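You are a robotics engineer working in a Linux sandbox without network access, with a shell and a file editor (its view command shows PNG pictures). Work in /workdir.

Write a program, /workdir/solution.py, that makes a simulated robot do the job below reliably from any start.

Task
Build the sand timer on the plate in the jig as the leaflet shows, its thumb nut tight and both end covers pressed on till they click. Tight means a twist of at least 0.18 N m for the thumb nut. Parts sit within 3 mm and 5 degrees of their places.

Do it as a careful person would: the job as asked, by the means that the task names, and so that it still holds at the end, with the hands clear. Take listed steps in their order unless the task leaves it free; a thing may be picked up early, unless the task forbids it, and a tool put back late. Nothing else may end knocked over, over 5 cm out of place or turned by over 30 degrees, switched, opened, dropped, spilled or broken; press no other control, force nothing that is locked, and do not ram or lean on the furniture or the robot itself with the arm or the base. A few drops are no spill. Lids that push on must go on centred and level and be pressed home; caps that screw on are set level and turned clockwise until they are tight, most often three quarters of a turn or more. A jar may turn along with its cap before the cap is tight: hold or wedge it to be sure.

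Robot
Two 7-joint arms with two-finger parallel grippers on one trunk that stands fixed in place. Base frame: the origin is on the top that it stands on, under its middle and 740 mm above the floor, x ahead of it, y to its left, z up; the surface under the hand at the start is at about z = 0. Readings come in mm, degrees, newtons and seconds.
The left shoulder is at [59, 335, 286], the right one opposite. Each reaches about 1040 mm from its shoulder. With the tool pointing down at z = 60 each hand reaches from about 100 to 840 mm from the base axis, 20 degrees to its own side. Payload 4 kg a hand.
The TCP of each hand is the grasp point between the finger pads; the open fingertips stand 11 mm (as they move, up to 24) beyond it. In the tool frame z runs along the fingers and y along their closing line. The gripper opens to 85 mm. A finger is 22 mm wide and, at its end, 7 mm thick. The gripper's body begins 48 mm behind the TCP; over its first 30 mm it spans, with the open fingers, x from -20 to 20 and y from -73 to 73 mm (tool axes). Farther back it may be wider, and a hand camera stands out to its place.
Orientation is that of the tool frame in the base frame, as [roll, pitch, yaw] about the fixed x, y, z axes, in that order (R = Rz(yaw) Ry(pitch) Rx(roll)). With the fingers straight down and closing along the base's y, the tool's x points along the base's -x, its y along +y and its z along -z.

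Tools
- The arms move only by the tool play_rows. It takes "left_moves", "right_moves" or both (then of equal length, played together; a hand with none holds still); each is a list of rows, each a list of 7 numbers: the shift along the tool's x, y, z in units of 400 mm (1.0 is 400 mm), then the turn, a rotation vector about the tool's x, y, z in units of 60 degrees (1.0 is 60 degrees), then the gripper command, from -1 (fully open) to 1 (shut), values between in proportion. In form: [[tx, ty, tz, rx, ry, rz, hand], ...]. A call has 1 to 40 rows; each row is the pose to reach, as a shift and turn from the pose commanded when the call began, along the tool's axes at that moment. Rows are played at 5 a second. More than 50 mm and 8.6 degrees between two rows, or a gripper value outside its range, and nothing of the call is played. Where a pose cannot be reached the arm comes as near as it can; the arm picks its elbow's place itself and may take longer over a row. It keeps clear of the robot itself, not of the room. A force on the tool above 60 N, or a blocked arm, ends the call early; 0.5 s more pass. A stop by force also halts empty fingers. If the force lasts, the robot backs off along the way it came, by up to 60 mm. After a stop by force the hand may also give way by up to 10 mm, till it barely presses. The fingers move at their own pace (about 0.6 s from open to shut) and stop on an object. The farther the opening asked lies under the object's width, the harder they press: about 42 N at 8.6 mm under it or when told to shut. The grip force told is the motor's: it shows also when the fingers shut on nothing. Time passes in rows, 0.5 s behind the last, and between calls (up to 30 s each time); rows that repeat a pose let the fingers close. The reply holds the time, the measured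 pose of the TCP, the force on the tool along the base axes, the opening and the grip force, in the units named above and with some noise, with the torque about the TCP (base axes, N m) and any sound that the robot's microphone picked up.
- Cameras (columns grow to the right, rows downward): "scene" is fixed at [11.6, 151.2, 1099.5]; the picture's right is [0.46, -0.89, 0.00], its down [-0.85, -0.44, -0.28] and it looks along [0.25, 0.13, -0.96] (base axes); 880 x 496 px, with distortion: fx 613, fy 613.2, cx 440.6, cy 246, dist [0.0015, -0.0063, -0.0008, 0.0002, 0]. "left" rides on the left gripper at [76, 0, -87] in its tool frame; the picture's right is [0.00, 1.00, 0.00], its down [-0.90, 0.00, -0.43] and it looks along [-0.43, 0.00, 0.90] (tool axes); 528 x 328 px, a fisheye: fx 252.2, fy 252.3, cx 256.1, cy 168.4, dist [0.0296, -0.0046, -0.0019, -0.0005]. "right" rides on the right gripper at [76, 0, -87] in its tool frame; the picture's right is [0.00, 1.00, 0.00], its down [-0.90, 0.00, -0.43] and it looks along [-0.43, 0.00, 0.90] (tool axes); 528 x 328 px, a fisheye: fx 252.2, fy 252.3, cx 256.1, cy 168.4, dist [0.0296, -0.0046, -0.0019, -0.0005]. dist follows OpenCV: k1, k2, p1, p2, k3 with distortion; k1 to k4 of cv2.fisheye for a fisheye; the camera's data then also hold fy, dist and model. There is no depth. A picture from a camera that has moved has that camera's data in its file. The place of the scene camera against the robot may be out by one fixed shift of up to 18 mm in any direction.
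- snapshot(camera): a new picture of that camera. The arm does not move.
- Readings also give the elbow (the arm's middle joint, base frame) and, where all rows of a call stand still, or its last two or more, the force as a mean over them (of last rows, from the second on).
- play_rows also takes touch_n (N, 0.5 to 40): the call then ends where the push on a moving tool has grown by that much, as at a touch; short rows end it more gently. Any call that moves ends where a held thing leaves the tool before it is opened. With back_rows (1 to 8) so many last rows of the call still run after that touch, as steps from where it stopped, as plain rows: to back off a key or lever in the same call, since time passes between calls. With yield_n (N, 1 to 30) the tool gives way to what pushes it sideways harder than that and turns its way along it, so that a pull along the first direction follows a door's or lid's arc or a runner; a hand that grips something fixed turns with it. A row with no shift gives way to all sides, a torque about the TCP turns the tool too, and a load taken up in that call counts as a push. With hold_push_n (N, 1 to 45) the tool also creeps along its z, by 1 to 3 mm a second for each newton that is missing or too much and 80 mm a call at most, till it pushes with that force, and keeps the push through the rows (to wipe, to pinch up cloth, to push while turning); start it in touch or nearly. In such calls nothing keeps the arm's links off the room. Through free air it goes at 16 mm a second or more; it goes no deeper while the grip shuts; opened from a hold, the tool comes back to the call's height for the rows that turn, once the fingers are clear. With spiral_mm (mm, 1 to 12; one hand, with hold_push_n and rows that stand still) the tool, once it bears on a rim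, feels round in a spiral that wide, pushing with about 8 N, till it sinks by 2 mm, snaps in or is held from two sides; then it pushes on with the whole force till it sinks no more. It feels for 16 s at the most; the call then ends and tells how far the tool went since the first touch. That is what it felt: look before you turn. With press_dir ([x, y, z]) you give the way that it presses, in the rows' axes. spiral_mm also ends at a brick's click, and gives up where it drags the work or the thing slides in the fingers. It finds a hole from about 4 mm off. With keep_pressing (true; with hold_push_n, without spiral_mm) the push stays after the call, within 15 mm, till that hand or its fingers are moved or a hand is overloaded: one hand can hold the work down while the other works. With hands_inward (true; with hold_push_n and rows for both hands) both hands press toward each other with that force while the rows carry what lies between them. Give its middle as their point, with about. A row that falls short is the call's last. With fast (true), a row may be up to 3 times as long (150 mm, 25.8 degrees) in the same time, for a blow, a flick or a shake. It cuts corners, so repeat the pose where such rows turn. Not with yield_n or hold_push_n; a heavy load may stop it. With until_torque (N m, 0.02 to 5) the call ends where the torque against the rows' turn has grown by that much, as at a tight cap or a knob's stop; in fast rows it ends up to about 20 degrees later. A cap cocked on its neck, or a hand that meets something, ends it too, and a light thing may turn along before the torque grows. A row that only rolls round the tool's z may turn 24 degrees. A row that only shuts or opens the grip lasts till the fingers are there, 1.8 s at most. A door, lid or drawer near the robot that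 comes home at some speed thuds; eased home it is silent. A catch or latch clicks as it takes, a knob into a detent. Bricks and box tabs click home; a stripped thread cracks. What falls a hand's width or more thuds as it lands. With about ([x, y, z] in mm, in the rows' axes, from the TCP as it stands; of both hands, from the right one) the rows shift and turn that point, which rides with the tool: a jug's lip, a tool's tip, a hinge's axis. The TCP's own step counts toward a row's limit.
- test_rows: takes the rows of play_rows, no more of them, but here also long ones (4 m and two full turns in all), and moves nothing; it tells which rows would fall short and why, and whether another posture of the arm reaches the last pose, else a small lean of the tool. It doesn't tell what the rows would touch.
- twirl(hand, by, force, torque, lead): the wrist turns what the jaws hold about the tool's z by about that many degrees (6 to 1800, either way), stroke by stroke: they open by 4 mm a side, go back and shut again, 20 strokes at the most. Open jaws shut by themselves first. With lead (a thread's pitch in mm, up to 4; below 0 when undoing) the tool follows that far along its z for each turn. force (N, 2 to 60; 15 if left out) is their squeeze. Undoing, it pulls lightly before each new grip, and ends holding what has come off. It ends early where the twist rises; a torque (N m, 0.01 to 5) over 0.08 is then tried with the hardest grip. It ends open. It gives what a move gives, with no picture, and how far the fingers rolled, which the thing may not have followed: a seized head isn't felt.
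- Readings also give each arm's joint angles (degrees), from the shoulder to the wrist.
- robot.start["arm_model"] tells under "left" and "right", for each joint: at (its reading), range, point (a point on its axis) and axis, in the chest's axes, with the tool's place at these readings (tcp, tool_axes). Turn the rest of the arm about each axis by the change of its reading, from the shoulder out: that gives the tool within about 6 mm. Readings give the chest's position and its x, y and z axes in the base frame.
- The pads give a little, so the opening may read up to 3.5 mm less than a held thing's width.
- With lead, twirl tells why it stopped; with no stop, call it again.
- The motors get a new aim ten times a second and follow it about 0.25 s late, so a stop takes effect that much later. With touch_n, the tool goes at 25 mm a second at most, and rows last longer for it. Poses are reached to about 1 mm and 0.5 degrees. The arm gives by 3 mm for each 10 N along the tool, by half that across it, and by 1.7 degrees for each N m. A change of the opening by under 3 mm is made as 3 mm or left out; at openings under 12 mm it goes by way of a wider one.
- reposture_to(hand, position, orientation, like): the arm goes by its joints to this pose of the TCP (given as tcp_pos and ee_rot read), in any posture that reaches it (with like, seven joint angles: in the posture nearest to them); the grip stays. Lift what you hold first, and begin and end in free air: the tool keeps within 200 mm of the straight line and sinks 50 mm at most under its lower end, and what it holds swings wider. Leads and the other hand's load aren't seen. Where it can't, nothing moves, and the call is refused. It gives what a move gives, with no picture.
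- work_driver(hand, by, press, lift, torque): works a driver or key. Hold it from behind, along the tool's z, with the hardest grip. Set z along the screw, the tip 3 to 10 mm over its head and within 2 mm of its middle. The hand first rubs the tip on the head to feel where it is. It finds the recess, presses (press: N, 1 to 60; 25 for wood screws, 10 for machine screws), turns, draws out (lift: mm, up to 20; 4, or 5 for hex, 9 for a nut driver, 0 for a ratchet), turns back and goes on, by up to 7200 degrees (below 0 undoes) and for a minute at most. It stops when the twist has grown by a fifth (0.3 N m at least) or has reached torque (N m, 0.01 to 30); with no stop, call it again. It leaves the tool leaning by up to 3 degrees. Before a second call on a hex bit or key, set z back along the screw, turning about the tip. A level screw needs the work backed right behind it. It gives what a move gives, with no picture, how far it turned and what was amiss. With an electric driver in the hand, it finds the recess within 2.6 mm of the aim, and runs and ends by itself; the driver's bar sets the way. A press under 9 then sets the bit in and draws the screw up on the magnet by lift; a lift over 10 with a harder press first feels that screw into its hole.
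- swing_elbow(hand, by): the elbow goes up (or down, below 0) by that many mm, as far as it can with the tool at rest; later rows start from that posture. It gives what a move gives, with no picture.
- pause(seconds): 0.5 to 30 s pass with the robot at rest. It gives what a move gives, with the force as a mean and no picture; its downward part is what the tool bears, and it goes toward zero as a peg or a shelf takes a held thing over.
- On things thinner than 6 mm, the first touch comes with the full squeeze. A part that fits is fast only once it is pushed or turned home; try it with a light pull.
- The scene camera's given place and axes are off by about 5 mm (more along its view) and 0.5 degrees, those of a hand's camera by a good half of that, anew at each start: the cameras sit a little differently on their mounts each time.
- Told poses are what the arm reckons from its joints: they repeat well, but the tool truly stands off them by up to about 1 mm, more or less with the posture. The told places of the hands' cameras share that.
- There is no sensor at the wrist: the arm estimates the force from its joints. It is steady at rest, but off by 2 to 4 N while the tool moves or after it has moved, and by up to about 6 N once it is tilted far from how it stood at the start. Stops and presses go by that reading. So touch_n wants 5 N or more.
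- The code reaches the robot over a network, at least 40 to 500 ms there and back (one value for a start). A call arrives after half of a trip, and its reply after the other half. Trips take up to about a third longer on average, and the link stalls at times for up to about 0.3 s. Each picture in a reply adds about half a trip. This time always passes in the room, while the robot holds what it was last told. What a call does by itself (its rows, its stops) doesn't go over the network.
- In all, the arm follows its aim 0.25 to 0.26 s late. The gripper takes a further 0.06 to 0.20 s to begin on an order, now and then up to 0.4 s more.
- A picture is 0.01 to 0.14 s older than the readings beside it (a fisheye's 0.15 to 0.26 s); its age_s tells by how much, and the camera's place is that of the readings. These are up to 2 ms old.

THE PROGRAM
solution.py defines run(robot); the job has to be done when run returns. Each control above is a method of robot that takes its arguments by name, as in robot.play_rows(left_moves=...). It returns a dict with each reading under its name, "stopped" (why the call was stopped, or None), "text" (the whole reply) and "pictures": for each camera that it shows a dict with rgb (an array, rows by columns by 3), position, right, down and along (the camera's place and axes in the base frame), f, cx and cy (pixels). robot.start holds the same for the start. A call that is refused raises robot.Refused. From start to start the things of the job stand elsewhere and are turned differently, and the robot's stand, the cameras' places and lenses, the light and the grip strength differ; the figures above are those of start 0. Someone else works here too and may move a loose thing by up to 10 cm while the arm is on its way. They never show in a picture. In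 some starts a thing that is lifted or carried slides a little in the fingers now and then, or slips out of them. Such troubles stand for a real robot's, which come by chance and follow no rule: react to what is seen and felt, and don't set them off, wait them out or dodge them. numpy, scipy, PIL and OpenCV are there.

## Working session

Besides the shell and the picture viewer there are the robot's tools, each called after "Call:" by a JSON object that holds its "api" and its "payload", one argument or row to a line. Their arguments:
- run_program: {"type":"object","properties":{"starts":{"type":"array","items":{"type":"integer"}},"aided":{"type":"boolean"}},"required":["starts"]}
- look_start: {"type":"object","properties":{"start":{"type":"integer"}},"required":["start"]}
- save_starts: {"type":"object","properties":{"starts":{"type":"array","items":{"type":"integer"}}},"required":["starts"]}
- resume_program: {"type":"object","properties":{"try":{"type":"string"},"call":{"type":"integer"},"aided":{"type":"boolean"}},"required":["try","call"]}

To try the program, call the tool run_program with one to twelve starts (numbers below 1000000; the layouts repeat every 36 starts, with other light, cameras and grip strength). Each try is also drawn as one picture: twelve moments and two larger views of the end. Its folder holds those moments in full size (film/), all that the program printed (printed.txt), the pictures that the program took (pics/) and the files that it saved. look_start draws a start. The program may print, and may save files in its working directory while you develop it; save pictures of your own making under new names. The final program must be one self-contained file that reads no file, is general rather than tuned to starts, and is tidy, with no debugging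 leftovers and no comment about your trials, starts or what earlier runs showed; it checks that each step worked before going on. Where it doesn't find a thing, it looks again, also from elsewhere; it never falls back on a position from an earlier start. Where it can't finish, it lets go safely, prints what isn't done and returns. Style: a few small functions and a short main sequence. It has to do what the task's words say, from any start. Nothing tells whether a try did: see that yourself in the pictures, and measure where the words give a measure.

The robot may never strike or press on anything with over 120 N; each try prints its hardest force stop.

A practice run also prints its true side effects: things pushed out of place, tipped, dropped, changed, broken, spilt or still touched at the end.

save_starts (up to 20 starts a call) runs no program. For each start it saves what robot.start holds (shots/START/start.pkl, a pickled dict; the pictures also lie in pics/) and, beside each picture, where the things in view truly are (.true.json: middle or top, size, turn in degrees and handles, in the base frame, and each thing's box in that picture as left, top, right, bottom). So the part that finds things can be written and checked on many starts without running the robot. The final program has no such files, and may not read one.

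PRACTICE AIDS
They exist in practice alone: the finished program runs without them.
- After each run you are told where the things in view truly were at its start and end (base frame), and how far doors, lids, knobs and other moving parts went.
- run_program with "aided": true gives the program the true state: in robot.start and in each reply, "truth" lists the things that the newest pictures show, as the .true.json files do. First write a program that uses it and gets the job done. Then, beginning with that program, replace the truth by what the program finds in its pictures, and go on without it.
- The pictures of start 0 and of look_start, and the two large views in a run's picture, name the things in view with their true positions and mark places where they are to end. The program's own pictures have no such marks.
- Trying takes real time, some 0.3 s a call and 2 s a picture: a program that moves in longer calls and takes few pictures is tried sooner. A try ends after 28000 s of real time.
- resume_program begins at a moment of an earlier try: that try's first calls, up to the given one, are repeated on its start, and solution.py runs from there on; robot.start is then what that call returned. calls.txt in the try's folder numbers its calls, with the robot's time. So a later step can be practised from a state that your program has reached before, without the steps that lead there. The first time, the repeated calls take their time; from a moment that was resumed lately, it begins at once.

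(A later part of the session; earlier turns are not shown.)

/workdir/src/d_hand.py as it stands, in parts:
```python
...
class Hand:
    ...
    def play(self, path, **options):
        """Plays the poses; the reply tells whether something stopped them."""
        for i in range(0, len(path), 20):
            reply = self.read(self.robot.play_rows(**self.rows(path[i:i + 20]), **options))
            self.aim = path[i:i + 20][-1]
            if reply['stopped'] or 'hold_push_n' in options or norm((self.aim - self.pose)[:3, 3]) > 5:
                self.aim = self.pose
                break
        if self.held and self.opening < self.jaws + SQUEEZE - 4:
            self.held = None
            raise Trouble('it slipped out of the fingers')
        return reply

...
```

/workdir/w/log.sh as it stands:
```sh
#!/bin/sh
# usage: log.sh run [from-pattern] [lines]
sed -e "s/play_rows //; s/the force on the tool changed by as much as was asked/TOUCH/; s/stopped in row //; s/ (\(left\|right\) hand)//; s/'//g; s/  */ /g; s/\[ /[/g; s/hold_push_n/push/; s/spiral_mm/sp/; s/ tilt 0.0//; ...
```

Call:
{"api": "run_program", "payload": {
  "starts": [14,15,21,24,25,26,27,28,29,30,31,32],
  "aided": true
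}}

```text
start 14: the program ran to its end; ended at 878 s after 474 calls; force stops 1, the hardest at 60 N; side effects: none; picture: runs/020_start14/film.png
truly, at the start (base frame, mm): spacer disc middle [392.0, -65.0, 16.0], turned 0.0 degrees; brass washer middle [455.0, -59.0, 15.0], turned 1.0 degrees; scale board middle [218.0, 47.0, 25.0], turned -72.0 degrees; sand glass middle [691.0, 120.0, 19.0], turned -103.0 degrees; thumb nut middle [504.0, -9.0, 6.0], turned -132.0 degrees; end cover middle [549.0, -89.0, 9.0], turned 144.0 degrees; end cover middle [876.0, -121.0, 9.0], turned 127.0 degrees; leaflet middle [423.0, 354.0, 133.0], turned -2.0 degrees; wall plate middle [540.0, 70.0, 34.0], turned 0.0 degrees
truly, at the end (base frame, mm): scale board middle [541.0, 70.0, 57.0], turned 0.0 degrees; sand glass middle [540.0, 70.0, 71.0], turned 0.0 degrees; thumb nut middle [540.0, 70.0, 52.0], turned -91.0 degrees; end cover middle [418.0, 70.0, 80.0], turned -180.0 degrees; end cover middle [664.0, 71.0, 80.0], turned -180.0 degrees
board: the fingers met something on the way down; looking again
covers: the hand did not arrive (None); trying another way

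start 15: the program ran to its end; ended at 835 s after 382 calls; force stops 0; side effects: none; picture: runs/020_start15/film.png
truly, at the start (base frame, mm): spacer disc middle [235.0, 258.0, 16.0], turned -90.0 degrees; brass washer middle [232.0, 189.0, 15.0], turned -87.0 degrees; scale board middle [315.0, 465.0, 25.0], turned 50.0 degrees; sand glass middle [336.0, -10.0, 21.0], turned -1.0 degrees; thumb nut middle [293.0, -239.0, 6.0], turned -36.0 degrees; end cover middle [113.0, -9.0, 9.0], turned -58.0 degrees; end cover middle [383.0, -115.0, 9.0], turned 15.0 degrees; wall plate middle [370.0, 110.0, 34.0], turned -90.0 degrees; leaflet middle [631.0, 97.0, 133.0], turned -91.0 degrees
truly, at the end (base frame, mm): scale board middle [370.0, 110.0, 57.0], turned -90.0 degrees; sand glass middle [370.0, 110.0, 71.0], turned 90.0 degrees; thumb nut middle [370.0, 110.0, 52.0], turned -9.0 degrees; end cover middle [371.0, 233.0, 80.0], turned -90.0 degrees; end cover middle [370.0, -13.0, 80.0], turned -90.0 degrees

start 21: the program ran to its end; ended at 833 s after 392 calls; force stops 0; side effects: none; picture: runs/020_start21/film.png
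truly, at the start (base frame, mm): spacer disc middle [392.0, -65.0, 16.0], turned 0.0 degrees; brass washer middle [458.0, -65.0, 15.0], turned 0.0 degrees; scale board middle [239.0, 59.0, 25.0], turned -60.0 degrees; sand glass middle [459.0, -113.0, 21.0], turned 92.0 degrees; thumb nut middle [570.0, -16.0, 6.0], turned -109.0 degrees; end cover middle [744.0, 196.0, 9.0], turned -89.0 degrees; end cover middle [902.0, -23.0, 9.0], turned 172.0 degrees; leaflet middle [437.0, 341.0, 133.0], turned -9.0 degrees; wall plate middle [540.0, 70.0, 34.0], turned 0.0 degrees
truly, at the end (base frame, mm): scale board middle [541.0, 70.0, 57.0], turned -180.0 degrees; sand glass middle [541.0, 70.0, 71.0], turned 0.0 degrees; thumb nut middle [540.0, 70.0, 52.0], turned -85.0 degrees; end cover middle [418.0, 70.0, 80.0], turned 0.0 degrees; end cover middle [664.0, 70.0, 80.0], turned -180.0 degrees

start 24: the program ran to its end; ended at 779 s after 404 calls; force stops 0; side effects: none; picture: runs/020_start24/film.png
truly, at the start (base frame, mm): spacer disc middle [508.0, 65.0, 16.0], turned 180.0 degrees; brass washer middle [441.0, 71.0, 15.0], turned -178.0 degrees; scale board middle [693.0, -120.0, 25.0], turned 18.0 degrees; sand glass middle [222.0, -111.0, 20.0], turned 93.0 degrees; thumb nut middle [362.0, 212.0, 6.0], turned -146.0 degrees; end cover middle [357.0, 103.0, 9.0], turned -179.0 degrees; end cover middle [43.0, 142.0, 9.0], turned -67.0 degrees; wall plate middle [360.0, -70.0, 34.0], turned 180.0 degrees; leaflet middle [368.0, -368.0, 133.0], turned -178.0 degrees
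truly, at the end (base frame, mm): scale board middle [360.0, -70.0, 57.0], turned 0.0 degrees; sand glass middle [361.0, -70.0, 71.0], turned 180.0 degrees; thumb nut middle [360.0, -70.0, 52.0], turned 179.0 degrees; end cover middle [483.0, -70.0, 80.0], turned 180.0 degrees; end cover middle [237.0, -70.0, 80.0], turned 180.0 degrees

start 25: the program ran to its end; ended at 661 s after 348 calls; force stops 0; side effects: none; picture: runs/020_start25/film.png
truly, at the start (base frame, mm): spacer disc middle [185.0, 358.0, 16.0], turned -90.0 degrees; brass washer middle [185.0, 292.0, 15.0], turned -90.0 degrees; scale board middle [352.0, 545.0, 25.0], turned 110.0 degrees; sand glass middle [303.0, -91.0, 9.0], turned -56.0 degrees; thumb nut middle [70.0, 167.0, 6.0], turned 45.0 degrees; end cover middle [87.0, 57.0, 9.0], turned -67.0 degrees; end cover middle [291.0, -139.0, 9.0], turned -126.0 degrees; leaflet middle [545.0, 192.0, 133.0], turned -90.0 degrees; wall plate middle [320.0, 210.0, 34.0], turned -90.0 degrees
truly, at the end (base frame, mm): brass washer middle [394.0, 170.0, 2.0], turned 127.0 degrees; scale board middle [320.0, 209.0, 57.0], turned -90.0 degrees; sand glass middle [303.0, -91.0, 9.0], turned -56.0 degrees; thumb nut middle [70.0, 167.0, 6.0], turned 45.0 degrees; end cover middle [87.0, 57.0, 9.0], turned -67.0 degrees; end cover middle [291.0, -139.0, 9.0], turned -126.0 degrees
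board: it slipped out of the fingers; looking again
washer: it slipped out of the fingers; looking again
washer: the fingers did not close on it; looking again
washer: the fingers did not close on it; looking again
washer: the fingers did not close on it; looking again
washer: the fingers did not close on it; looking again
washer: the fingers did not close on it; looking again
Stopped: the washer could not be handled. Not done: washer, thumb nut on the stud, thumb nut tight, sand glass, first cover, second cover, covers pressed home

start 26: the program ran to its end; ended at 786 s after 367 calls; force stops 0; side effects: wj timer washer on the floor; picture: runs/020_start26/film.png
truly, at the start (base frame, mm): spacer disc middle [184.0, 315.0, 16.0], turned -87.0 degrees; brass washer middle [185.0, 242.0, 15.0], turned -90.0 degrees; scale board middle [389.0, 420.0, 25.0], turned -2.0 degrees; sand glass middle [258.0, -41.0, 12.0], turned -45.0 degrees; thumb nut middle [238.0, 344.0, 6.0], turned 166.0 degrees; end cover middle [414.0, -39.0, 9.0], turned -68.0 degrees; end cover middle [238.0, -187.0, 9.0], turned 33.0 degrees; leaflet middle [569.0, 138.0, 133.0], turned -92.0 degrees; wall plate middle [320.0, 160.0, 34.0], turned -90.0 degrees
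truly, at the end (base frame, mm): scale board middle [320.0, 159.0, 57.0], turned -90.0 degrees; sand glass middle [258.0, -41.0, 12.0], turned -45.0 degrees; thumb nut middle [238.0, 344.0, 6.0], turned 166.0 degrees; end cover middle [414.0, -39.0, 9.0], turned -68.0 degrees; end cover middle [238.0, -187.0, 9.0], turned 33.0 degrees
board: it slipped out of the fingers; looking again
board: it does not go in; looking again
washer: it slipped out of the fingers; looking again
washer: it slipped out of the fingers; looking again
Stopped: the washer is not to be seen. Not done: washer, thumb nut on the stud, thumb nut tight, sand glass, first cover, second cover, covers pressed home

start 27: the program ran to its end; ended at 1323 s after 685 calls; force stops 0; side effects: none; picture: runs/020_start27/film.png
truly, at the start (base frame, mm): spacer disc middle [235.0, 208.0, 16.0], turned -90.0 degrees; brass washer middle [235.0, 142.0, 15.0], turned -90.0 degrees; scale board middle [274.0, 379.0, 25.0], turned 45.0 degrees; sand glass middle [258.0, -68.0, 17.0], turned -176.0 degrees; thumb nut middle [344.0, -129.0, 6.0], turned 161.0 degrees; end cover middle [506.0, -133.0, 9.0], turned 104.0 degrees; end cover middle [272.0, -255.0, 9.0], turned -75.0 degrees; leaflet middle [580.0, 128.0, 133.0], turned -91.0 degrees; wall plate middle [370.0, 60.0, 34.0], turned -90.0 degrees
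truly, at the end (base frame, mm): scale board middle [370.0, 59.0, 57.0], turned -90.0 degrees; sand glass middle [370.0, 59.0, 71.0], turned 90.0 degrees; thumb nut middle [370.0, 60.0, 52.0], turned 168.0 degrees; end cover middle [371.0, -64.0, 80.0], turned -90.0 degrees; end cover middle [369.0, 182.0, 80.0], turned -90.0 degrees
glass: it could not be taken; looking again
glass: it could not be taken; looking again

start 28: the program ran to its end; ended at 445 s after 222 calls; force stops 0; side effects: none; picture: runs/020_start28/film.png
truly, at the start (base frame, mm): spacer disc middle [185.0, 158.0, 16.0], turned -90.0 degrees; brass washer middle [185.0, 92.0, 15.0], turned -90.0 degrees; scale board middle [338.0, 232.0, 25.0], turned 175.0 degrees; sand glass middle [227.0, -187.0, 17.0], turned -157.0 degrees; thumb nut middle [113.0, 232.0, 6.0], turned -27.0 degrees; end cover middle [35.0, -97.0, 9.0], turned -43.0 degrees; end cover middle [280.0, -304.0, 9.0], turned -26.0 degrees; leaflet middle [551.0, -60.0, 133.0], turned -100.0 degrees; wall plate middle [320.0, 10.0, 34.0], turned -90.0 degrees
truly, at the end (base frame, mm): brass washer middle [320.0, 11.0, 46.0], turned -45.0 degrees; scale board middle [320.0, 11.0, 57.0], turned -90.0 degrees; sand glass middle [361.0, -291.0, 9.0], turned 120.0 degrees; thumb nut middle [112.0, 222.0, 6.0], turned -34.0 degrees; end cover middle [35.0, -97.0, 9.0], turned -43.0 degrees; end cover middle [223.0, -305.0, 9.0], turned -31.0 degrees
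nut: the fingers met something on the way down; looking again
nut: the hand did not arrive (None); looking again
While backing off: the hand did not arrive (None)
Stopped: it slipped out of the fingers. Not done: thumb nut on the stud, thumb nut tight, sand glass, first cover, second cover, covers pressed home

start 29: the program ran to its end; ended at 708 s after 357 calls; force stops 0; side effects: none; picture: runs/020_start29/film.png
truly, at the start (base frame, mm): spacer disc middle [185.0, 208.0, 16.0], turned -90.0 degrees; brass washer middle [188.0, 144.0, 15.0], turned -81.0 degrees; scale board middle [316.0, 419.0, 25.0], turned 59.0 degrees; sand glass middle [383.0, -273.0, 9.0], turned -178.0 degrees; thumb nut middle [267.0, 246.0, 6.0], turned 54.0 degrees; end cover middle [82.0, -134.0, 9.0], turned -117.0 degrees; end cover middle [390.0, -186.0, 9.0], turned -139.0 degrees; leaflet middle [541.0, -24.0, 133.0], turned -89.0 degrees; wall plate middle [320.0, 60.0, 34.0], turned -90.0 degrees
truly, at the end (base frame, mm): scale board middle [320.0, 61.0, 57.0], turned -90.0 degrees; sand glass middle [320.0, 60.0, 71.0], turned -90.0 degrees; thumb nut middle [320.0, 60.0, 52.0], turned 20.0 degrees; end cover middle [321.0, -62.0, 80.0], turned -90.0 degrees; end cover middle [320.0, 184.0, 80.0], turned -90.0 degrees

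start 30: the program ran to its end; ended at 770 s after 379 calls; force stops 0; side effects: none; picture: runs/020_start30/film.png
truly, at the start (base frame, mm): spacer disc middle [447.0, -116.0, 16.0], turned 2.0 degrees; brass washer middle [508.0, -115.0, 15.0], turned 0.0 degrees; scale board middle [311.0, -141.0, 25.0], turned 106.0 degrees; sand glass middle [638.0, -147.0, 9.0], turned 180.0 degrees; thumb nut middle [403.0, 91.0, 6.0], turned -144.0 degrees; end cover middle [749.0, -195.0, 9.0], turned 98.0 degrees; end cover middle [846.0, 93.0, 9.0], turned 4.0 degrees; leaflet middle [639.0, 284.0, 133.0], turned -7.0 degrees; wall plate middle [590.0, 20.0, 34.0], turned 0.0 degrees
truly, at the end (base frame, mm): scale board middle [590.0, 20.0, 57.0], turned 180.0 degrees; sand glass middle [592.0, 20.0, 71.0], turned -180.0 degrees; thumb nut middle [590.0, 20.0, 52.0], turned -158.0 degrees; end cover middle [713.0, 20.0, 80.0], turned 0.0 degrees; end cover middle [467.0, 20.0, 80.0], turned 0.0 degrees

start 31: the program ran to its end; ended at 810 s after 380 calls; force stops 0; side effects: none; picture: runs/020_start31/film.png
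truly, at the start (base frame, mm): spacer disc middle [235.0, 108.0, 16.0], turned -90.0 degrees; brass washer middle [235.0, 42.0, 15.0], turned -90.0 degrees; scale board middle [377.0, 339.0, 25.0], turned 46.0 degrees; sand glass middle [238.0, -77.0, 13.0], turned 122.0 degrees; thumb nut middle [141.0, -101.0, 6.0], turned 113.0 degrees; end cover middle [284.0, -66.0, 9.0], turned -161.0 degrees; end cover middle [374.0, -334.0, 9.0], turned 69.0 degrees; wall plate middle [370.0, -40.0, 34.0], turned -90.0 degrees; leaflet middle [644.0, 35.0, 133.0], turned -102.0 degrees
truly, at the end (base frame, mm): scale board middle [370.0, -39.0, 57.0], turned 90.0 degrees; sand glass middle [370.0, -38.0, 71.0], turned 90.0 degrees; thumb nut middle [370.0, -40.0, 52.0], turned 125.0 degrees; end cover middle [370.0, -162.0, 80.0], turned 90.0 degrees; end cover middle [371.0, 84.0, 80.0], turned 90.0 degrees

start 32: the program ran to its end; ended at 533 s after 307 calls; force stops 0; side effects: none; picture: runs/020_start32/film.png
truly, at the start (base frame, mm): spacer disc middle [235.0, 308.0, 16.0], turned -90.0 degrees; brass washer middle [235.0, 242.0, 15.0], turned -90.0 degrees; scale board middle [302.0, 481.0, 25.0], turned -56.0 degrees; sand glass middle [418.0, -119.0, 9.0], turned 71.0 degrees; thumb nut middle [143.0, -86.0, 6.0], turned -156.0 degrees; end cover middle [320.0, -57.0, 9.0], turned 72.0 degrees; end cover middle [316.0, -147.0, 9.0], turned -79.0 degrees; wall plate middle [370.0, 160.0, 34.0], turned -90.0 degrees; leaflet middle [640.0, 172.0, 133.0], turned -89.0 degrees
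truly, at the end (base frame, mm): brass washer middle [303.0, 265.0, 2.0], turned -133.0 degrees; scale board middle [370.0, 160.0, 57.0], turned -90.0 degrees; sand glass middle [418.0, -119.0, 9.0], turned 71.0 degrees; thumb nut middle [143.0, -86.0, 6.0], turned -156.0 degrees; end cover middle [320.0, -57.0, 9.0], turned 72.0 degrees; end cover middle [316.0, -147.0, 9.0], turned -79.0 degrees
washer: it slipped out of the fingers; looking again
washer: the fingers did not close on it; looking again
washer: the fingers did not close on it; looking again
washer: the fingers did not close on it; looking again
washer: the fingers did not close on it; looking again
washer: the fingers did not close on it; looking again
Stopped: the washer could not be handled. Not done: washer, thumb nut on the stud, thumb nut tight, sand glass, first cover, second cover, covers pressed home
```

```bash
cd /workdir; echo == 25; w/log.sh 020_start25 "picked washer" 40; echo == 32; w/log.sh 020_start32 "picked board" 40
```

```text
== 25
[163 300s] picked washer right [-0. 0. 23.] yaw 15 tilt 180 opening 23
[163 300s] insert washer goal tcp [319.9 208.9 66.7]
[164 303s] r {} z 127.7 F [0.1, -0.2, -1.4] w 11.9 12: the held thing left the tool heard: thud
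[164 303s] PRINT washer: it slipped out of the fingers; looking again
[165 305s] SEARCH washer
[177 331s] locate washer [390.8 169.1 -0. ] yaw 0
[185 348s] fit inspect #37 washer [390.4 168.7 0. ] yaw 0 share 0.83 moved 0.7 ERR [-0.6 -0.3 0. ] 53
[185 348s] fit inspect #37 washer [390.4 168.7 0. ] yaw 0 share 0.88 moved 0 ERR [-0.6 -0.3 0. ] 53
[185 348s] fit inspect #37 washer [390.3 168.7 -0. ] yaw 0 share 0.82 moved 0.1 ERR [-0.7 -0.3 -0. ] 53
[190 354s] r {touch_n: 6} z 27.3 F [0.2, -0.1, -1.1] w 32.8 
[192 357s] PRINT washer: the fingers did not close on it; looking again
[193 359s] SEARCH washer
[205 385s] locate washer [391.6 170.4 -0. ] yaw 0
[213 403s] fit inspect #42 washer [391. 170.1 -0.5] yaw 0 share 0.83 moved 0.9 
[213 403s] fit inspect #42 washer [391. 170.1 -0.5] yaw 0 share 0.86 moved 0 
[213 403s] fit inspect #42 washer [391.2 170. -0. ] yaw 0 share 0.83 moved 0.2 
[218 408s] r {touch_n: 6} z 27.7 F [-1.5, -0.1, 0.4] w 32.8 
[220 411s] PRINT washer: the fingers did not close on it; looking again
[221 412s] SEARCH washer
[249 461s] locate washer [392.1 172.2 -0.2] yaw 0
[249 461s] locate nut [70.1 167.4 0.1] yaw 0
[249 461s] locate cover [291.7 -138.7 0.3] yaw 55.1
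[249 461s] locate glass [303.4 -90.4 9.1] yaw -56.8
[249 461s] locate cover [87. 57.6 0.2] yaw 112.6
[255 479s] fit inspect #52 washer [391.6 171.6 -1. ] yaw 0 tilt 0.2 share 0.83 moved 1.1 ERR [-0.4 0.6 -1. ] 50
[255 479s] fit inspect #52 washer [391.6 171.6 -1. ] yaw 0 tilt 0.2 share 0.88 moved 0 ERR [-0.4 0.6 -1. ] 50
[255 479s] fit inspect #52 washer [391.8 171.5 -0. ] yaw 0 share 0.82 moved 0.3 ERR [-0.2 0.5 -0. ] 50
[260 486s] r {touch_n: 6} z 27.6 F [-0.2, 0.6, 0.3] w 32.8 
[262 488s] PRINT washer: the fingers did not close on it; looking again
[263 489s] SEARCH washer
[275 515s] locate washer [393.6 172.9 -0.1] yaw 0
[283 533s] fit inspect #57 washer [393.3 172.4 0.2] yaw 0 tilt 0.1 share 0.79 moved 0.6 
[283 533s] fit inspect #57 washer [393.3 172.4 0.2] yaw 0 tilt 0.1 share 0.88 moved 0 
[283 533s] fit inspect #57 washer [393.2 172.4 0. ] yaw 0 share 0.77 moved 0.1 
[288 539s] r {touch_n: 6} z 27.1 F [-0.7, 0.4, 0.7] w 32.4 
[290 542s] PRINT washer: the fingers did not close on it; looking again
[291 544s] SEARCH washer
[303 568s] locate washer [393.9 173.6 -0.1] yaw 0
[311 586s] fit inspect #62 washer [393.6 173.1 0.3] yaw 0 share 0.84 moved 0.8 
[311 586s] fit inspect #62 washer [393.6 173.1 0.3] yaw 0 share 0.92 moved 0 
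== 32
[103 186s] picked board left [-0. -0. 25.2] yaw 180 tilt 168 opening 52.1
[103 186s] insert board goal tcp [370.2 159.5 58.1]
[109 195s] fit regard_load #23 board [370.4 159.2 76.3] yaw 90.1 tilt 0.5 share 0.84 moved 1.6 ERR [0.4 -0.8 1.3] 0.1
[109 195s] fit insert #23 plate [369.8 159. -0. ] yaw -90.2 share 0.82 moved 0.8 ERR [-0.2 -1. -12. ] -0.2
[114 201s] l {touch_n: 6} z 57.8 F [1.4, 1, 1.4] w 52.1 10: TOUCH 
[122 208s] fit sits #25 board [369.8 158.5 32.7] yaw 89.7 tilt 0.3 share 0.90 moved 1.2 ERR [-0.2 -1.5 0.7] -0.3
[122 208s] fit sits #25 board [369.8 158.5 32.7] yaw 89.7 tilt 0.3 share 0.96 moved 0.1 ERR [-0.2 -1.5 0.7] -0.3
[122 208s] sits True
[131 228s] fit inspect #27 washer [235. 241.5 13.1] yaw 0 tilt 0.3 share 0.79 moved 0.8 ERR [0. -0.5 0.1] -90
[131 228s] fit inspect #27 washer [235. 241.5 13.1] yaw 0 tilt 0.3 share 0.75 moved 0 ERR [0. -0.5 0.1] -90
[131 228s] fit inspect #27 washer [235. 241.5 13. ] yaw 0 share 0.78 moved 0 ERR [-0. -0.5 0. ] -90
[136 233s] r {touch_n: 6} z 36.2 F [-1.7, -0.6, 0.3] w 32.7 
[138 235s] picked washer right [-0. 0. 23.] yaw 15 tilt 180 opening 23.2
[138 235s] insert washer goal tcp [369.7 158.8 67.1]
[139 238s] r {} z 111.3 F [-1.6, -0.2, -0.4] w 11.8 9: the held thing left the tool 
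[139 238s] PRINT washer: it slipped out of the fingers; looking again
[140 239s] SEARCH washer
[152 262s] locate washer [302.9 248.3 -0. ] yaw 0
[158 271s] fit inspect #32 washer [302.7 248.3 -0.5] yaw 0 tilt 0.5 share 0.93 moved 0.6 ERR [-0.3 0.3 -0.5] -39
[158 271s] fit inspect #32 washer [302.7 248.3 -0.5] yaw 0 tilt 0.5 share 0.91 moved 0 ERR [-0.3 0.3 -0.5] -39
[158 271s] fit inspect #32 washer [303. 248.2 -0. ] yaw 0 share 0.91 moved 0.3 ERR [-0. 0.2 -0. ] -39
[163 277s] l {touch_n: 6} z 27.2 F [0.8, 0.7, 2.2] w 32.7 
[165 280s] PRINT washer: the fingers did not close on it; looking again
[166 281s] SEARCH washer
[177 303s] locate washer [302.5 249. -0.1] yaw 0
[183 314s] fit inspect #37 washer [301.4 249. -2. ] yaw 0 tilt 0.4 share 0.85 moved 2.3 ERR [-1.6 0. -2. ] -38
[183 314s] fit inspect #37 washer [301.4 249. -2. ] yaw 0 tilt 0.4 share 0.84 moved 0 ERR [-1.6 0. -2. ] -38
[183 314s] fit inspect #37 washer [302.3 248.6 -0. ] yaw 0 share 0.78 moved 1.1 ERR [-0.7 -0.4 -0. ] -38
[188 319s] r {touch_n: 6} z 26 F [-3.4, -0.6, 0.2] w 33.1 
[190 322s] PRINT washer: the fingers did not close on it; looking again
[191 323s] SEARCH washer
[218 370s] locate washer [302.8 249. 0.1] yaw 0
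[218 370s] locate nut [142.7 -85.7 0.3] yaw 0
[218 370s] locate cover [316.1 -146.8 0.8] yaw 100.1
[218 370s] locate glass [417.7 -118.7 9.3] yaw 70.8
[218 370s] locate cover [319.9 -56.5 0.7] yaw 71.5
[224 393s] fit inspect #47 washer [302.1 247.9 -0.3] yaw 0 tilt 0.2 share 0.86 moved 1.3 ERR [-0.9 -0.1 -0.3] -38
[224 393s] fit inspect #47 washer [302.1 247.9 -0.3] yaw 0 tilt 0.2 share 0.81 moved 0 ERR [-0.9 -0.1 -0.3] -38
[224 393s] fit inspect #47 washer [302.2 247.7 -0. ] yaw 0 share 0.78 moved 0.2 ERR [-0.8 -0.3 -0. ] -38
[229 399s] r {touch_n: 6} z 25.1 F [-1.6, 0.2, 0.2] w 32.7 
```

```bash
cd /workdir && echo == 26; w/log.sh 020_start26 "picked board" 80
```

```text
== 26
[125 266s] picked board left [30. -0. 25.2] yaw 180 tilt 168 opening 52
[125 266s] insert board goal tcp [321.1 191.1 56.6]
[132 278s] fit regard_load #28 board [320.4 160.1 75.3] yaw 89.9 tilt 0.2 share 0.88 moved 0.6 ERR [-0.6 -32.9 0.3] -0.1
[132 278s] fit insert #28 plate [319.6 160. -0. ] yaw -90 share 0.67 moved 1.7 ERR [-0.4 -0. -12. ] -0
[137 284s] l {touch_n: 6} z 80.9 F [-0.3, -0.1, 0.2] w 52 w 3: TOUCH 
[138 301s] l {push: 8, sp: 4} z 72.7 F [-7.8, -1.4, 9.5] w 52 
[145 309s] fit regard_load #30 board [319.4 161.1 75.8] yaw 87.6 tilt 8.5 share 0.70 moved 25.2 ERR [-2.6 -35.9 30.8] -1.4
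[145 309s] fit insert #30 plate [319.4 159.4 -0. ] yaw -89.9 share 0.70 moved 0.7 ERR [-0.6 -0.6 -12. ] 0.1
[150 316s] l {touch_n: 6} z 77.4 F [0, 0.2, 0.2] w 52 w 5: TOUCH 
[151 334s] l {push: 8, sp: 4} z 72.7 F [9.4, 9.8, 9.1] w 52 
[158 342s] fit regard_load #32 board [319.3 159.3 76.1] yaw 89.2 tilt 1.2 share 0.51 moved 5.1 ERR [0.3 -35.7 32.1] -2.8
[158 342s] fit insert #32 plate [319.5 159.3 -0. ] yaw -90.2 share 0.45 moved 0.4 ERR [-0.5 -0.7 -12. ] -0.2
[163 348s] l {touch_n: 6} z 76.3 F [-0.9, 0.5, -1.1] w 52 w 6: TOUCH 
[164 366s] l {push: 8, sp: 4} z 75.3 F [-2.3, 0.6, 6.2] w 52 
[171 374s] fit regard_load #34 board [320.3 161.1 76.6] yaw 89.5 tilt 3.9 share 0.50 moved 12.2 ERR [1.3 -33.9 36.6] -3.5
[171 374s] fit insert #34 plate [319.8 159. -0. ] yaw -90.1 share 0.41 moved 0.5 ERR [-0.2 -1. -12. ] -0.1
[176 380s] l {touch_n: 6} z 76.9 F [-0.3, 1.5, 0.1] w 52 w 4: TOUCH 
[177 398s] l {push: 8, sp: 4} z 76.9 F [3.7, -1.2, 5.4] w 52 
[178 399s] PRINT board: it does not go in; looking again
[179 401s] PUT DOWN board [390. 460.2 0. ] yaw -150
[183 410s] fit regard_load #35 board [388.1 460.6 25.8] yaw -150.8 tilt 2.7 share 0.51 moved 11.7 ERR [27.1 16.6 25.8] -3.8
[188 417s] l {touch_n: 6} z 24.9 F [-0.9, 0.2, -1.7] w 52 w 7: TOUCH 
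[190 420s] SEARCH board
[199 436s] locate board [365.9 444.3 -0.5] yaw 33.8
[205 451s] fit inspect #40 board [366.1 444.1 -0.3] yaw 33.7 tilt 0.3 share 0.81 moved 0.6 ERR [0.1 0.1 -0.3] -0.3
[205 451s] fit inspect #40 board [366.2 444.1 -0.3] yaw 33.7 tilt 0.3 share 0.78 moved 0.1 ERR [0.2 0.1 -0.3] -0.3
[205 451s] fit inspect #40 board [366.3 444.2 -0. ] yaw 33.7 share 0.80 moved 0.2 ERR [0.3 0.2 -0. ] -0.3
[210 458s] l {touch_n: 6} z 25.6 F [-0.2, 0.6, -0.6] w 61.2 
[212 461s] picked board left [0. 0. 25.2] yaw 0 tilt 168 opening 52
[212 461s] insert board goal tcp [319.8 159.4 57.7]
[219 472s] fit regard_load #42 board [318.6 158.3 68.1] yaw -89.9 tilt 0.2 share 0.76 moved 6.5 ERR [-0.4 0.3 0.1] 0.1
[219 472s] fit insert #42 plate [319.9 159.6 -0. ] yaw -89.9 share 0.76 moved 0.8 ERR [-0.1 -0.4 -12. ] 0.1
[224 481s] l {touch_n: 6} z 63.3 F [-0.9, 0, 0.7] w 52 11: TOUCH 
[232 490s] fit sits #44 board [319.5 160.1 31.5] yaw -90 tilt 0.1 share 0.92 moved 1 ERR [-0.5 1.1 -0.5] 0
[232 490s] fit sits #44 board [319.5 160.1 31.5] yaw -90 tilt 0.1 share 0.96 moved 0 ERR [-0.5 1.1 -0.5] 0
[232 490s] sits True
[241 512s] fit inspect #46 washer [184.8 242.4 12.1] yaw 0 tilt 0.1 share 0.82 moved 1 ERR [-0.2 0.4 -0.9] -90
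[241 512s] fit inspect #46 washer [184.8 242.4 12.1] yaw 0 tilt 0.1 share 0.89 moved 0 ERR [-0.2 0.4 -0.9] -90
[241 512s] fit inspect #46 washer [185.2 242.4 13. ] yaw 0 share 0.80 moved 0.5 ERR [0.2 0.4 -0. ] -90
[246 519s] r {touch_n: 6} z 35.7 F [0.5, -2.3, 0.5] w 32.9 
[248 522s] picked washer right [-0. 0. 23.] yaw 15 tilt 180 opening 23.2
[248 522s] insert washer goal tcp [319.4 158.7 67.4]
[249 523s] r {} z 95.2 F [1, -0.6, -0.1] w 11.5 4: the held thing left the tool 
[249 523s] PRINT washer: it slipped out of the fingers; looking again
[250 525s] SEARCH washer
[259 540s] locate washer [186. 243.5 13.1] yaw 0
[266 551s] fit inspect #51 washer [186. 242.9 13.3] yaw 0 tilt 0.4 share 0.79 moved 0.7 ERR [-0. -0.1 0.3] -90
[266 551s] fit inspect #51 washer [186. 242.9 13.3] yaw 0 tilt 0.4 share 0.80 moved 0 ERR [-0. -0.1 0.3] -90
[266 551s] fit inspect #51 washer [185.8 242.9 13. ] yaw 0 share 0.77 moved 0.2 ERR [-0.2 -0.1 0. ] -90
[271 558s] r {touch_n: 6} z 35.5 F [1.8, -0.3, 1.5] w 33.6 
[273 561s] picked washer right [-0. 0. 23.] yaw 15 tilt 180 opening 23.2
[273 561s] insert washer goal tcp [319.7 159.2 67.4]
[274 564s] r {} z 107.2 F [0.9, -1.7, 1.3] w 11.5 7: the held thing left the tool 
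[274 564s] PRINT washer: it slipped out of the fingers; looking again
[275 565s] r {} z 147.1 F [1.5, -0.1, 1.2] w 11.5 heard: thud, thud
[275 565s] SEARCH washer
[284 579s] locate washer None
[311 634s] locate washer None
[311 634s] locate nut [237.7 345.4 0.2] yaw 0
[311 634s] locate cover [238.5 -186.4 0.2] yaw 32.7
[311 634s] locate glass [258.2 -40.7 11.3] yaw -45.4 tilt 0.8
[311 634s] locate cover [414.5 -38.7 0. ] yaw 112
[338 698s] locate washer None
[338 698s] locate nut [237. 344.9 0.2] yaw 0
[338 698s] locate cover [239.2 -186.2 0.1] yaw 31.6
[338 698s] locate glass [258.4 -40.5 11.5] yaw -45.4 tilt 0.8
[338 698s] locate cover [414.2 -39. 0.4] yaw 111.7
[366 767s] locate washer None
[366 767s] locate nut [237.7 345.3 0.1] yaw -0
[366 767s] locate cover [238.2 -186.7 -0.2] yaw 33.9
[366 767s] locate glass [257.9 -41.3 10.8] yaw -44.9 tilt 0.9
[366 767s] locate cover [414.2 -38.7 0.3] yaw 111.6
[366 767s] PRINT Stopped: the washer is not to be seen. Not done: washer, thumb nut on the stud, thumb nut tight, sand glass, first cover, second cover, covers pressed ho
[367 786s] end; cpu 88.816200581
```

```bash
cd /workdir && grep -h "left the tool" runs/01[78]_*/log.txt runs/020_*/log.txt /dev/null -H | sed -e 's/runs.//; s/.log.txt//; s/play_rows//' | cut -c1-190; echo; grep -H "picked washer" runs/01[78]_*/log.txt runs/020_*/log.txt | sed -e 's/runs.//; s/.log.txt:[^]]*]//; s/picked washer//' | awk '{print $1,$2,$(NF-4),$(NF-2),$NF}' | paste - - - ; grep -l "left the tool\|slipped" runs/*/printed.txt | tr '\n' ' '
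```

```text
017_start4:[172 275s]     r {} z 56.8 F [0.8, -2.2, 0.1] w 13.2 stopped in row 1 (right hand): the held thing left the tool 
017_start6:[106 249s]     l {} z 55.9 F [-0.9, -0.8, 0.2] w 40.5 stopped in row 1 (left hand): the held thing left the tool 
018_start21:[103 208s]     r {} z 97.7 F [1.3, -0.3, -1.8] w 39.9 stopped in row 6 (right hand): the held thing left the tool 
018_start22:[331 730s]     r {'hold_push_n': 5} z 112.3 F [-1.3, -0.3, 0.5] w 13.6 stopped in row 4 (right hand): the held thing left the tool 
020_start25:[107 210s]     l {} z 235.7 F [0.3, 1.1, -0.5] w 40.3 stopped in row 13 (left hand): the held thing left the tool heard: thud
020_start25:[164 303s]     r {} z 127.7 F [0.1, -0.2, -1.4] w 11.9 stopped in row 12 (right hand): the held thing left the tool heard: thud
020_start26:[102 224s]     l {} z 49.7 F [0.0, 1.0, -0.9] w 40.4 stopped in row 2 (left hand): the held thing left the tool 
020_start26:[249 523s]     r {} z 95.2 F [1.0, -0.6, -0.1] w 11.5 stopped in row 4 (right hand): the held thing left the tool 
020_start26:[274 564s]     r {} z 107.2 F [0.9, -1.7, 1.3] w 11.5 stopped in row 7 (right hand): the held thing left the tool 
020_start32:[139 238s]     r {} z 111.3 F [-1.6, -0.2, -0.4] w 11.8 stopped in row 9 (right hand): the held thing left the tool 

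017_start0 right 15.0 180.0 23.2	017_start1 right 0.0 180.0 23.5	017_start10 right 15.0 180.0 23.3
017_start11 right 0.0 180.0 24.1	017_start2 right 15.0 180.0 23.2	017_start3 left -75.0 180.0 23.1
017_start4 right 15.0 180.0 23.3	017_start5 right 15.0 180.0 23.1	017_start6 right 15.0 180.0 23.1
017_start7 right 0.0 180.0 24.1	017_start8 right 0.0 180.0 24.0	017_start9 left -75.0 180.0 23.2
018_start12 right 0.0 180.0 23.9	018_start13 right 15.0 180.0 23.2	018_start14 left -90.0 180.0 24.1
018_start16 right 15.0 180.0 23.2	018_start17 right 15.0 180.0 23.2	018_start18 left -75.0 180.0 23.2
018_start19 right 0.0 180.0 24.1	018_start20 right 15.0 180.0 23.1	018_start21 left -75.0 180.0 23.1
018_start22 right 15.0 180.0 23.2	018_start23 right 15.0 180.0 23.2	020_start14 left -90.0 180.0 24.1
020_start15 right 0.0 180.0 23.9	020_start21 left -75.0 180.0 23.1	020_start24 left -75.0 180.0 23.1
020_start25 right 15.0 180.0 23.0	020_start26 right 15.0 180.0 23.2	020_start26 right 15.0 180.0 23.2
020_start27 right 15.0 180.0 23.3	020_start28 right 15.0 180.0 23.1	020_start29 right 0.0 180.0 23.5
020_start30 right 90.0 180.0 24.1	020_start31 right 15.0 180.0 23.2	020_start32 right 15.0 180.0 23.2
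runs/009_start0/printed.txt runs/017_start4/printed.txt runs/017_start6/printed.txt runs/018_start21/printed.txt runs/020_start25/printed.txt runs/020_start26/printed.txt runs/020_start28/printed.txt runs/020_start32/printed.txt 
```

```bash
cd /workdir && for s in 25:158,165 26:244,250 26:269,275 32:134,140; do r=${s%:*}; echo == $r; awk -v a=$(echo ${s#*:} | cut -d, -f1) -v b=$(echo $s | cut -d, -f2) '$1>=a && $1<=b' runs/020_start$r/joints.txt | sed -e 's/^\([0-9]*\) [a-z_]* \[[^]]*\] \[[^]]*\]/\1/' ; done; w/log.sh 020_start25 "picked board" 22;  w/log.sh 020_start26 "picked board" 1; grep -n -B8 -m1 "left the tool" runs/020_start26/log.txt | cut -c1-170
```

```text
== 25
158 [184.2, 292.2, 55.2] [85.7, 58.2, 16.7, 60.2, -16.0, 63.7, -54.6]
159 [185.4, 291.6, 56.3] [85.7, 57.8, 16.7, 60.8, -15.8, 63.1, -54.3]
160 [184.9, 292.3, 56.5] [86.0, 58.2, 17.0, 60.1, -15.6, 63.8, -54.8]
161 [184.1, 291.7, 36.0] [85.9, 59.6, 16.6, 60.9, -15.8, 61.5, -54.6]
162 [184.0, 291.7, 35.7] [86.0, 59.6, 16.6, 61.0, -15.8, 61.4, -54.6]
163 [184.0, 291.7, 60.7] [86.0, 57.7, 16.8, 60.2, -15.3, 64.1, -55.0]
164 [377.3, 176.9, 127.7] [60.9, 47.8, 6.5, 66.9, -5.5, 65.6, 5.5]
165 [377.2, 176.7, 167.0] [60.9, 45.7, 6.5, 63.6, -5.0, 71.1, 5.0]
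== 26
244 [185.4, 243.2, 57.0] [81.8, 51.4, 8.0, 74.1, -7.4, 54.7, -57.2]
245 [185.6, 242.1, 55.3] [82.0, 51.7, 8.3, 73.8, -7.4, 55.3, -57.7]
246 [185.0, 241.6, 35.7] [81.9, 53.4, 8.0, 74.4, -7.6, 53.0, -57.6]
247 [184.2, 242.4, 36.4] [81.7, 53.3, 7.8, 74.3, -7.7, 53.2, -57.4]
248 [185.2, 241.4, 61.6] [81.7, 51.2, 8.0, 73.6, -7.4, 56.1, -57.5]
249 [205.9, 233.5, 95.2] [79.0, 48.1, 6.9, 73.2, -5.9, 59.1, -52.1]
250 [205.5, 233.9, 135.5] [79.1, 45.3, 7.2, 70.6, -5.5, 64.4, -52.6]
== 26
269 [186.1, 242.7, 56.1] [83.6, 51.8, 11.7, 73.8, -10.8, 55.6, -55.2]
270 [185.9, 242.6, 56.9] [83.5, 51.7, 11.6, 73.9, -10.8, 55.5, -55.2]
271 [185.7, 242.9, 35.5] [83.3, 53.6, 11.2, 74.4, -11.1, 53.2, -55.0]
272 [185.3, 243.4, 36.4] [83.1, 53.5, 11.0, 74.3, -11.3, 53.4, -54.8]
273 [185.4, 242.9, 61.5] [83.2, 51.4, 11.3, 73.6, -10.8, 56.2, -55.1]
274 [282.6, 196.2, 107.2] [69.6, 45.8, 5.4, 75.2, -4.9, 59.3, -27.0]
275 [282.8, 196.7, 147.1] [69.8, 43.2, 5.6, 72.5, -4.4, 64.6, -27.6]
== 32
134 [235.4, 241.1, 56.1] [74.8, 52.8, 4.3, 70.9, -4.4, 56.4, -54.6]
135 [234.0, 242.4, 56.1] [75.5, 52.8, 4.7, 70.8, -4.1, 56.3, -55.3]
136 [234.7, 241.6, 36.2] [75.2, 54.4, 4.5, 71.6, -4.3, 54.0, -55.0]
137 [234.7, 241.5, 36.1] [75.2, 54.4, 4.5, 71.6, -4.3, 54.0, -55.0]
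138 [234.7, 241.6, 60.9] [75.3, 52.4, 4.6, 70.8, -4.1, 56.8, -55.2]
139 [362.6, 174.2, 111.3] [57.2, 47.6, -3.4, 70.7, 2.8, 61.5, -16.8]
140 [362.4, 173.7, 151.8] [57.2, 45.0, -3.4, 68.0, 2.8, 66.8, -16.9]
[106 206s] picked board left [0. 0. 23.4] yaw 0 tilt 180 opening 51.8
[106 206s] insert board goal tcp [320.4 209.9 55. ]
[107 210s] l {} z 235.7 F [0.3, 1.1, -0.5] w 40.3 13: the held thing left the tool heard: thud
[107 210s] PRINT board: it slipped out of the fingers; looking again
[107 210s] SEARCH board
[116 225s] locate board [368.7 508.5 -0.1] yaw 84.1
[122 237s] fit inspect #26 board [368.9 508.5 -0.2] yaw 84.1 tilt 0.3 share 0.88 moved 1 ERR [-0.1 -0.5 -0.2] 0.1
[122 237s] fit inspect #26 board [368.9 508.5 -0.2] yaw 84.1 tilt 0.3 share 0.96 moved 0.1 ERR [-0.1 -0.5 -0.2] 0.1
[122 237s] fit inspect #26 board [369. 508.5 -0. ] yaw 84.1 share 0.87 moved 0.1 ERR [-0. -0.5 -0. ] 0.1
[127 243s] l {touch_n: 6} z 25 F [1.2, 2.5, -0.9] w 61.2 
[129 245s] picked board left [0. 0. 25.2] yaw 0 tilt 168 opening 51.8
[129 245s] insert board goal tcp [320.4 209.5 57.2]
[136 258s] fit regard_load #28 board [319.8 209.1 76.8] yaw -89.8 tilt 0.7 share 0.94 moved 0.8 ERR [-0.2 0.1 0.8] 0.2
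[136 258s] fit insert #28 plate [320.2 209.5 -0. ] yaw -89.8 share 0.75 moved 0.4 ERR [0.2 -0.5 -12. ] 0.2
[139 263s] l {touch_n: 6} z 56.9 F [1.5, 1.5, 2.3] w 51.8 10: TOUCH 
[147 271s] fit sits #30 board [320.2 209.1 32.4] yaw -89.9 tilt 0.2 share 0.82 moved 1.1 ERR [0.2 0.1 0.4] 0.1
[147 271s] fit sits #30 board [320.2 209.1 32.4] yaw -89.9 tilt 0.2 share 0.95 moved 0.1 ERR [0.2 0.1 0.4] 0.1
[147 271s] sits True
[156 290s] fit inspect #32 washer [184.5 291.8 12.4] yaw 0 tilt 0.3 share 0.84 moved 0.7 ERR [-0.5 -0.2 -0.6] -90
[156 290s] fit inspect #32 washer [184.5 291.8 12.4] yaw 0 tilt 0.3 share 0.89 moved 0 ERR [-0.5 -0.2 -0.6] -90
[156 290s] fit inspect #32 washer [184.8 291.7 13. ] yaw 0 share 0.80 moved 0.3 ERR [-0.2 -0.3 -0. ] -90
[161 297s] r {touch_n: 6} z 36 F [0.3, 0.2, -0.9] w 32.8 
[125 266s] picked board left [30. -0. 25.2] yaw 180 tilt 168 opening 52
25-[79 185s]    play_rows r {'touch_n': 6} z 50.0 F [1.1, -0.9, 5.3] w 38.9  
26-[87 194s]   fit sits #19 disc [321.7 160.5  26.3] yaw 44.9 tilt 0.8 share 0.86 moved 0.8  ERR [0.7 0.5 0.3] 86.9
27-[87 194s]   fit sits #19 disc [321.7 160.5  26.3] yaw 44.9 tilt 0.8 share 0.89 moved 0.0  ERR [0.7 0.5 0.3] 86.9
28-[87 194s] sits True
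29-[95 213s]   fit inspect #21 board [389.1 419.5  -0.3] yaw 177.6 tilt 0.2 share 0.84 moved 0.8  ERR [ 0.1 -0.5 -0.3] -0.4
30-[95 213s]   fit inspect #21 board [389.1 419.4  -0.3] yaw 177.6 tilt 0.2 share 0.79 moved 0.1  ERR [ 0.1 -0.6 -0.3] -0.4
31-[95 213s]   fit inspect #21 board [389.3 419.5  -0. ] yaw 177.6 tilt 0.0 share 0.84 moved 0.2  ERR [ 0.3 -0.5 -0. ] -0.4
32-[100 220s]    play_rows l {'touch_n': 6} z 24.9 F [-0.2, -0.1, -0.6] w 61.2  
33:[102 224s]    play_rows l {} z 49.7 F [0.0, 1.0, -0.9] w 40.4 stopped in row 2 (left hand): the held thing left the tool 
```

```bash
cd /workdir && w/log.sh 020_start26 "left the tool|held thing" 12; echo == 28; w/log.sh 020_start28 "sits #2[89]|sits #3" 60 | tail -42
```

```text
[102 224s] l {} z 49.7 F [0, 1, -0.9] w 40.4 2: the held thing left the tool 
[102 224s] PRINT board: it slipped out of the fingers; looking again
[103 225s] SEARCH board
[112 240s] locate board [422. 415.1 -0.5] yaw 175.1
[118 255s] fit inspect #26 board [420.7 415.1 -0.3] yaw 174.9 tilt 0.5 share 0.74 moved 1.7 ERR [32.7 -2.9 -0.3] -0.1
[118 255s] fit inspect #26 board [420.7 415.1 -0.3] yaw 175 tilt 0.5 share 0.69 moved 0.1 ERR [32.7 -2.9 -0.3] -0
[118 255s] fit inspect #26 board [421. 415.1 -0. ] yaw 175 share 0.73 moved 0.3 ERR [33. -2.9 -0. ] -0
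[123 263s] l {touch_n: 6} z 25.2 F [0.6, 0.7, -1] w 61.2 
[125 266s] picked board left [30. -0. 25.2] yaw 180 tilt 168 opening 52
[125 266s] insert board goal tcp [321.1 191.1 56.6]
[132 278s] fit regard_load #28 board [320.4 160.1 75.3] yaw 89.9 tilt 0.2 share 0.88 moved 0.6 ERR [-0.6 -32.9 0.3] -0.1
[132 278s] fit insert #28 plate [319.6 160. -0. ] yaw -90 share 0.67 moved 1.7 ERR [-0.4 -0. -12. ] -0
== 28
[146 307s] fit sits #28 board [320. 11.1 32.2] yaw -90 tilt 0.3 share 0.87 moved 1.4 ERR [-0. 0.1 0.2] 0
[146 307s] fit sits #28 board [320. 11.1 32.2] yaw -90 tilt 0.3 share 0.88 moved 0 ERR [-0. 0.1 0.2] 0
[146 307s] sits True
[152 317s] fit inspect #30 washer [185.3 91.8 13.3] yaw 0 tilt 0.2 share 0.87 moved 0.8 ERR [0.3 -0.2 0.3] -90
[152 317s] fit inspect #30 washer [185.3 91.8 13.3] yaw 0 tilt 0.2 share 0.78 moved 0 ERR [0.3 -0.2 0.3] -90
[152 317s] fit inspect #30 washer [185. 91.8 13. ] yaw 0 share 0.80 moved 0.2 ERR [0. -0.2 0. ] -90
[157 326s] r {touch_n: 6} z 36.1 F [0.5, -0.5, 0.1] w 32.3 
[159 329s] picked washer right [-0. 0. 23.] yaw 15 tilt 180 opening 23.1
[159 329s] insert washer goal tcp [320.1 10.3 67.6]
[165 338s] fit regard_load #32 washer [319.7 10.2 67.6] yaw 44.5 tilt 1 share 0.59 moved 0.6 ERR [-0.3 0.2 -0.4] 89.5
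[165 338s] fit insert #32 board [320.1 10.6 32. ] yaw -90.2 share 0.78 moved 0.6 ERR [0.1 -0.4 -0. ] -0.2
[168 343s] r {touch_n: 6} z 68 F [-0.9, 1.5, 1.7] w 23.1 6: TOUCH 
[176 353s] fit sits #34 washer [320.2 10.8 43.9] yaw 44.8 tilt 0.2 share 0.75 moved 0.3 ERR [0.2 -0.2 -0.1] 89.8
[176 353s] fit sits #34 washer [320.2 10.8 43.9] yaw 44.8 tilt 0.2 share 0.73 moved 0 ERR [0.2 -0.2 -0.1] 89.8
[176 353s] sits True
[183 365s] fit inspect #36 nut [112.4 232.4 0. ] yaw 0 tilt 0.5 share 1.00 moved 0.5 ERR [-0.6 0.4 0. ] 27
[183 365s] fit inspect #36 nut [112.4 232.4 0. ] yaw 0 tilt 0.5 share 1.00 moved 0 ERR [-0.6 0.4 0. ] 27
[183 365s] fit inspect #36 nut [112.4 232.4 0. ] yaw 0 share 1.00 moved 0.1 ERR [-0.6 0.4 0. ] 27
[188 373s] r {touch_n: 6} z 46.4 F [-1.5, 1.6, 1.3] w 35.4 
[188 373s] PRINT nut: the fingers met something on the way down; looking again
[189 374s] SEARCH nut
[198 391s] locate nut [112.8 231.9 0. ] yaw 0
[205 411s] fit inspect #41 nut [112.8 232.4 -0.2] yaw 0 tilt 0.3 share 0.98 moved 0.7 ERR [-0.2 0.4 -0.2] 27
[205 411s] fit inspect #41 nut [112.9 232.4 -0.2] yaw 0 tilt 0.3 share 0.98 moved 0 ERR [-0.1 0.4 -0.2] 27
[205 411s] fit inspect #41 nut [112.9 232.3 -0. ] yaw 0 share 0.98 moved 0.2 ERR [-0.1 0.3 -0. ] 27
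[210 421s] r {touch_n: 6} z 27.5 F [-1.2, 1, -0.2] w 34.3 
[212 424s] picked nut right [0. 0. 26.9] yaw -45 tilt 180 opening 25.2
[212 424s] insert nut goal tcp [319.8 10. 80.1]
[215 428s] PRINT nut: the hand did not arrive (None); looking again
[216 430s] PUT DOWN nut [299.7 220. -0. ] yaw 90.1
[219 433s] PRINT While backing off: the hand did not arrive (None)
[219 433s] SEARCH nut
[220 436s] PRINT Stopped: it slipped out of the fingers. Not done: thumb nut on the stud, thumb nut tight, sand glass, first cover, second cover, covers pressed home
[222 445s] end; cpu 40.819970672
```

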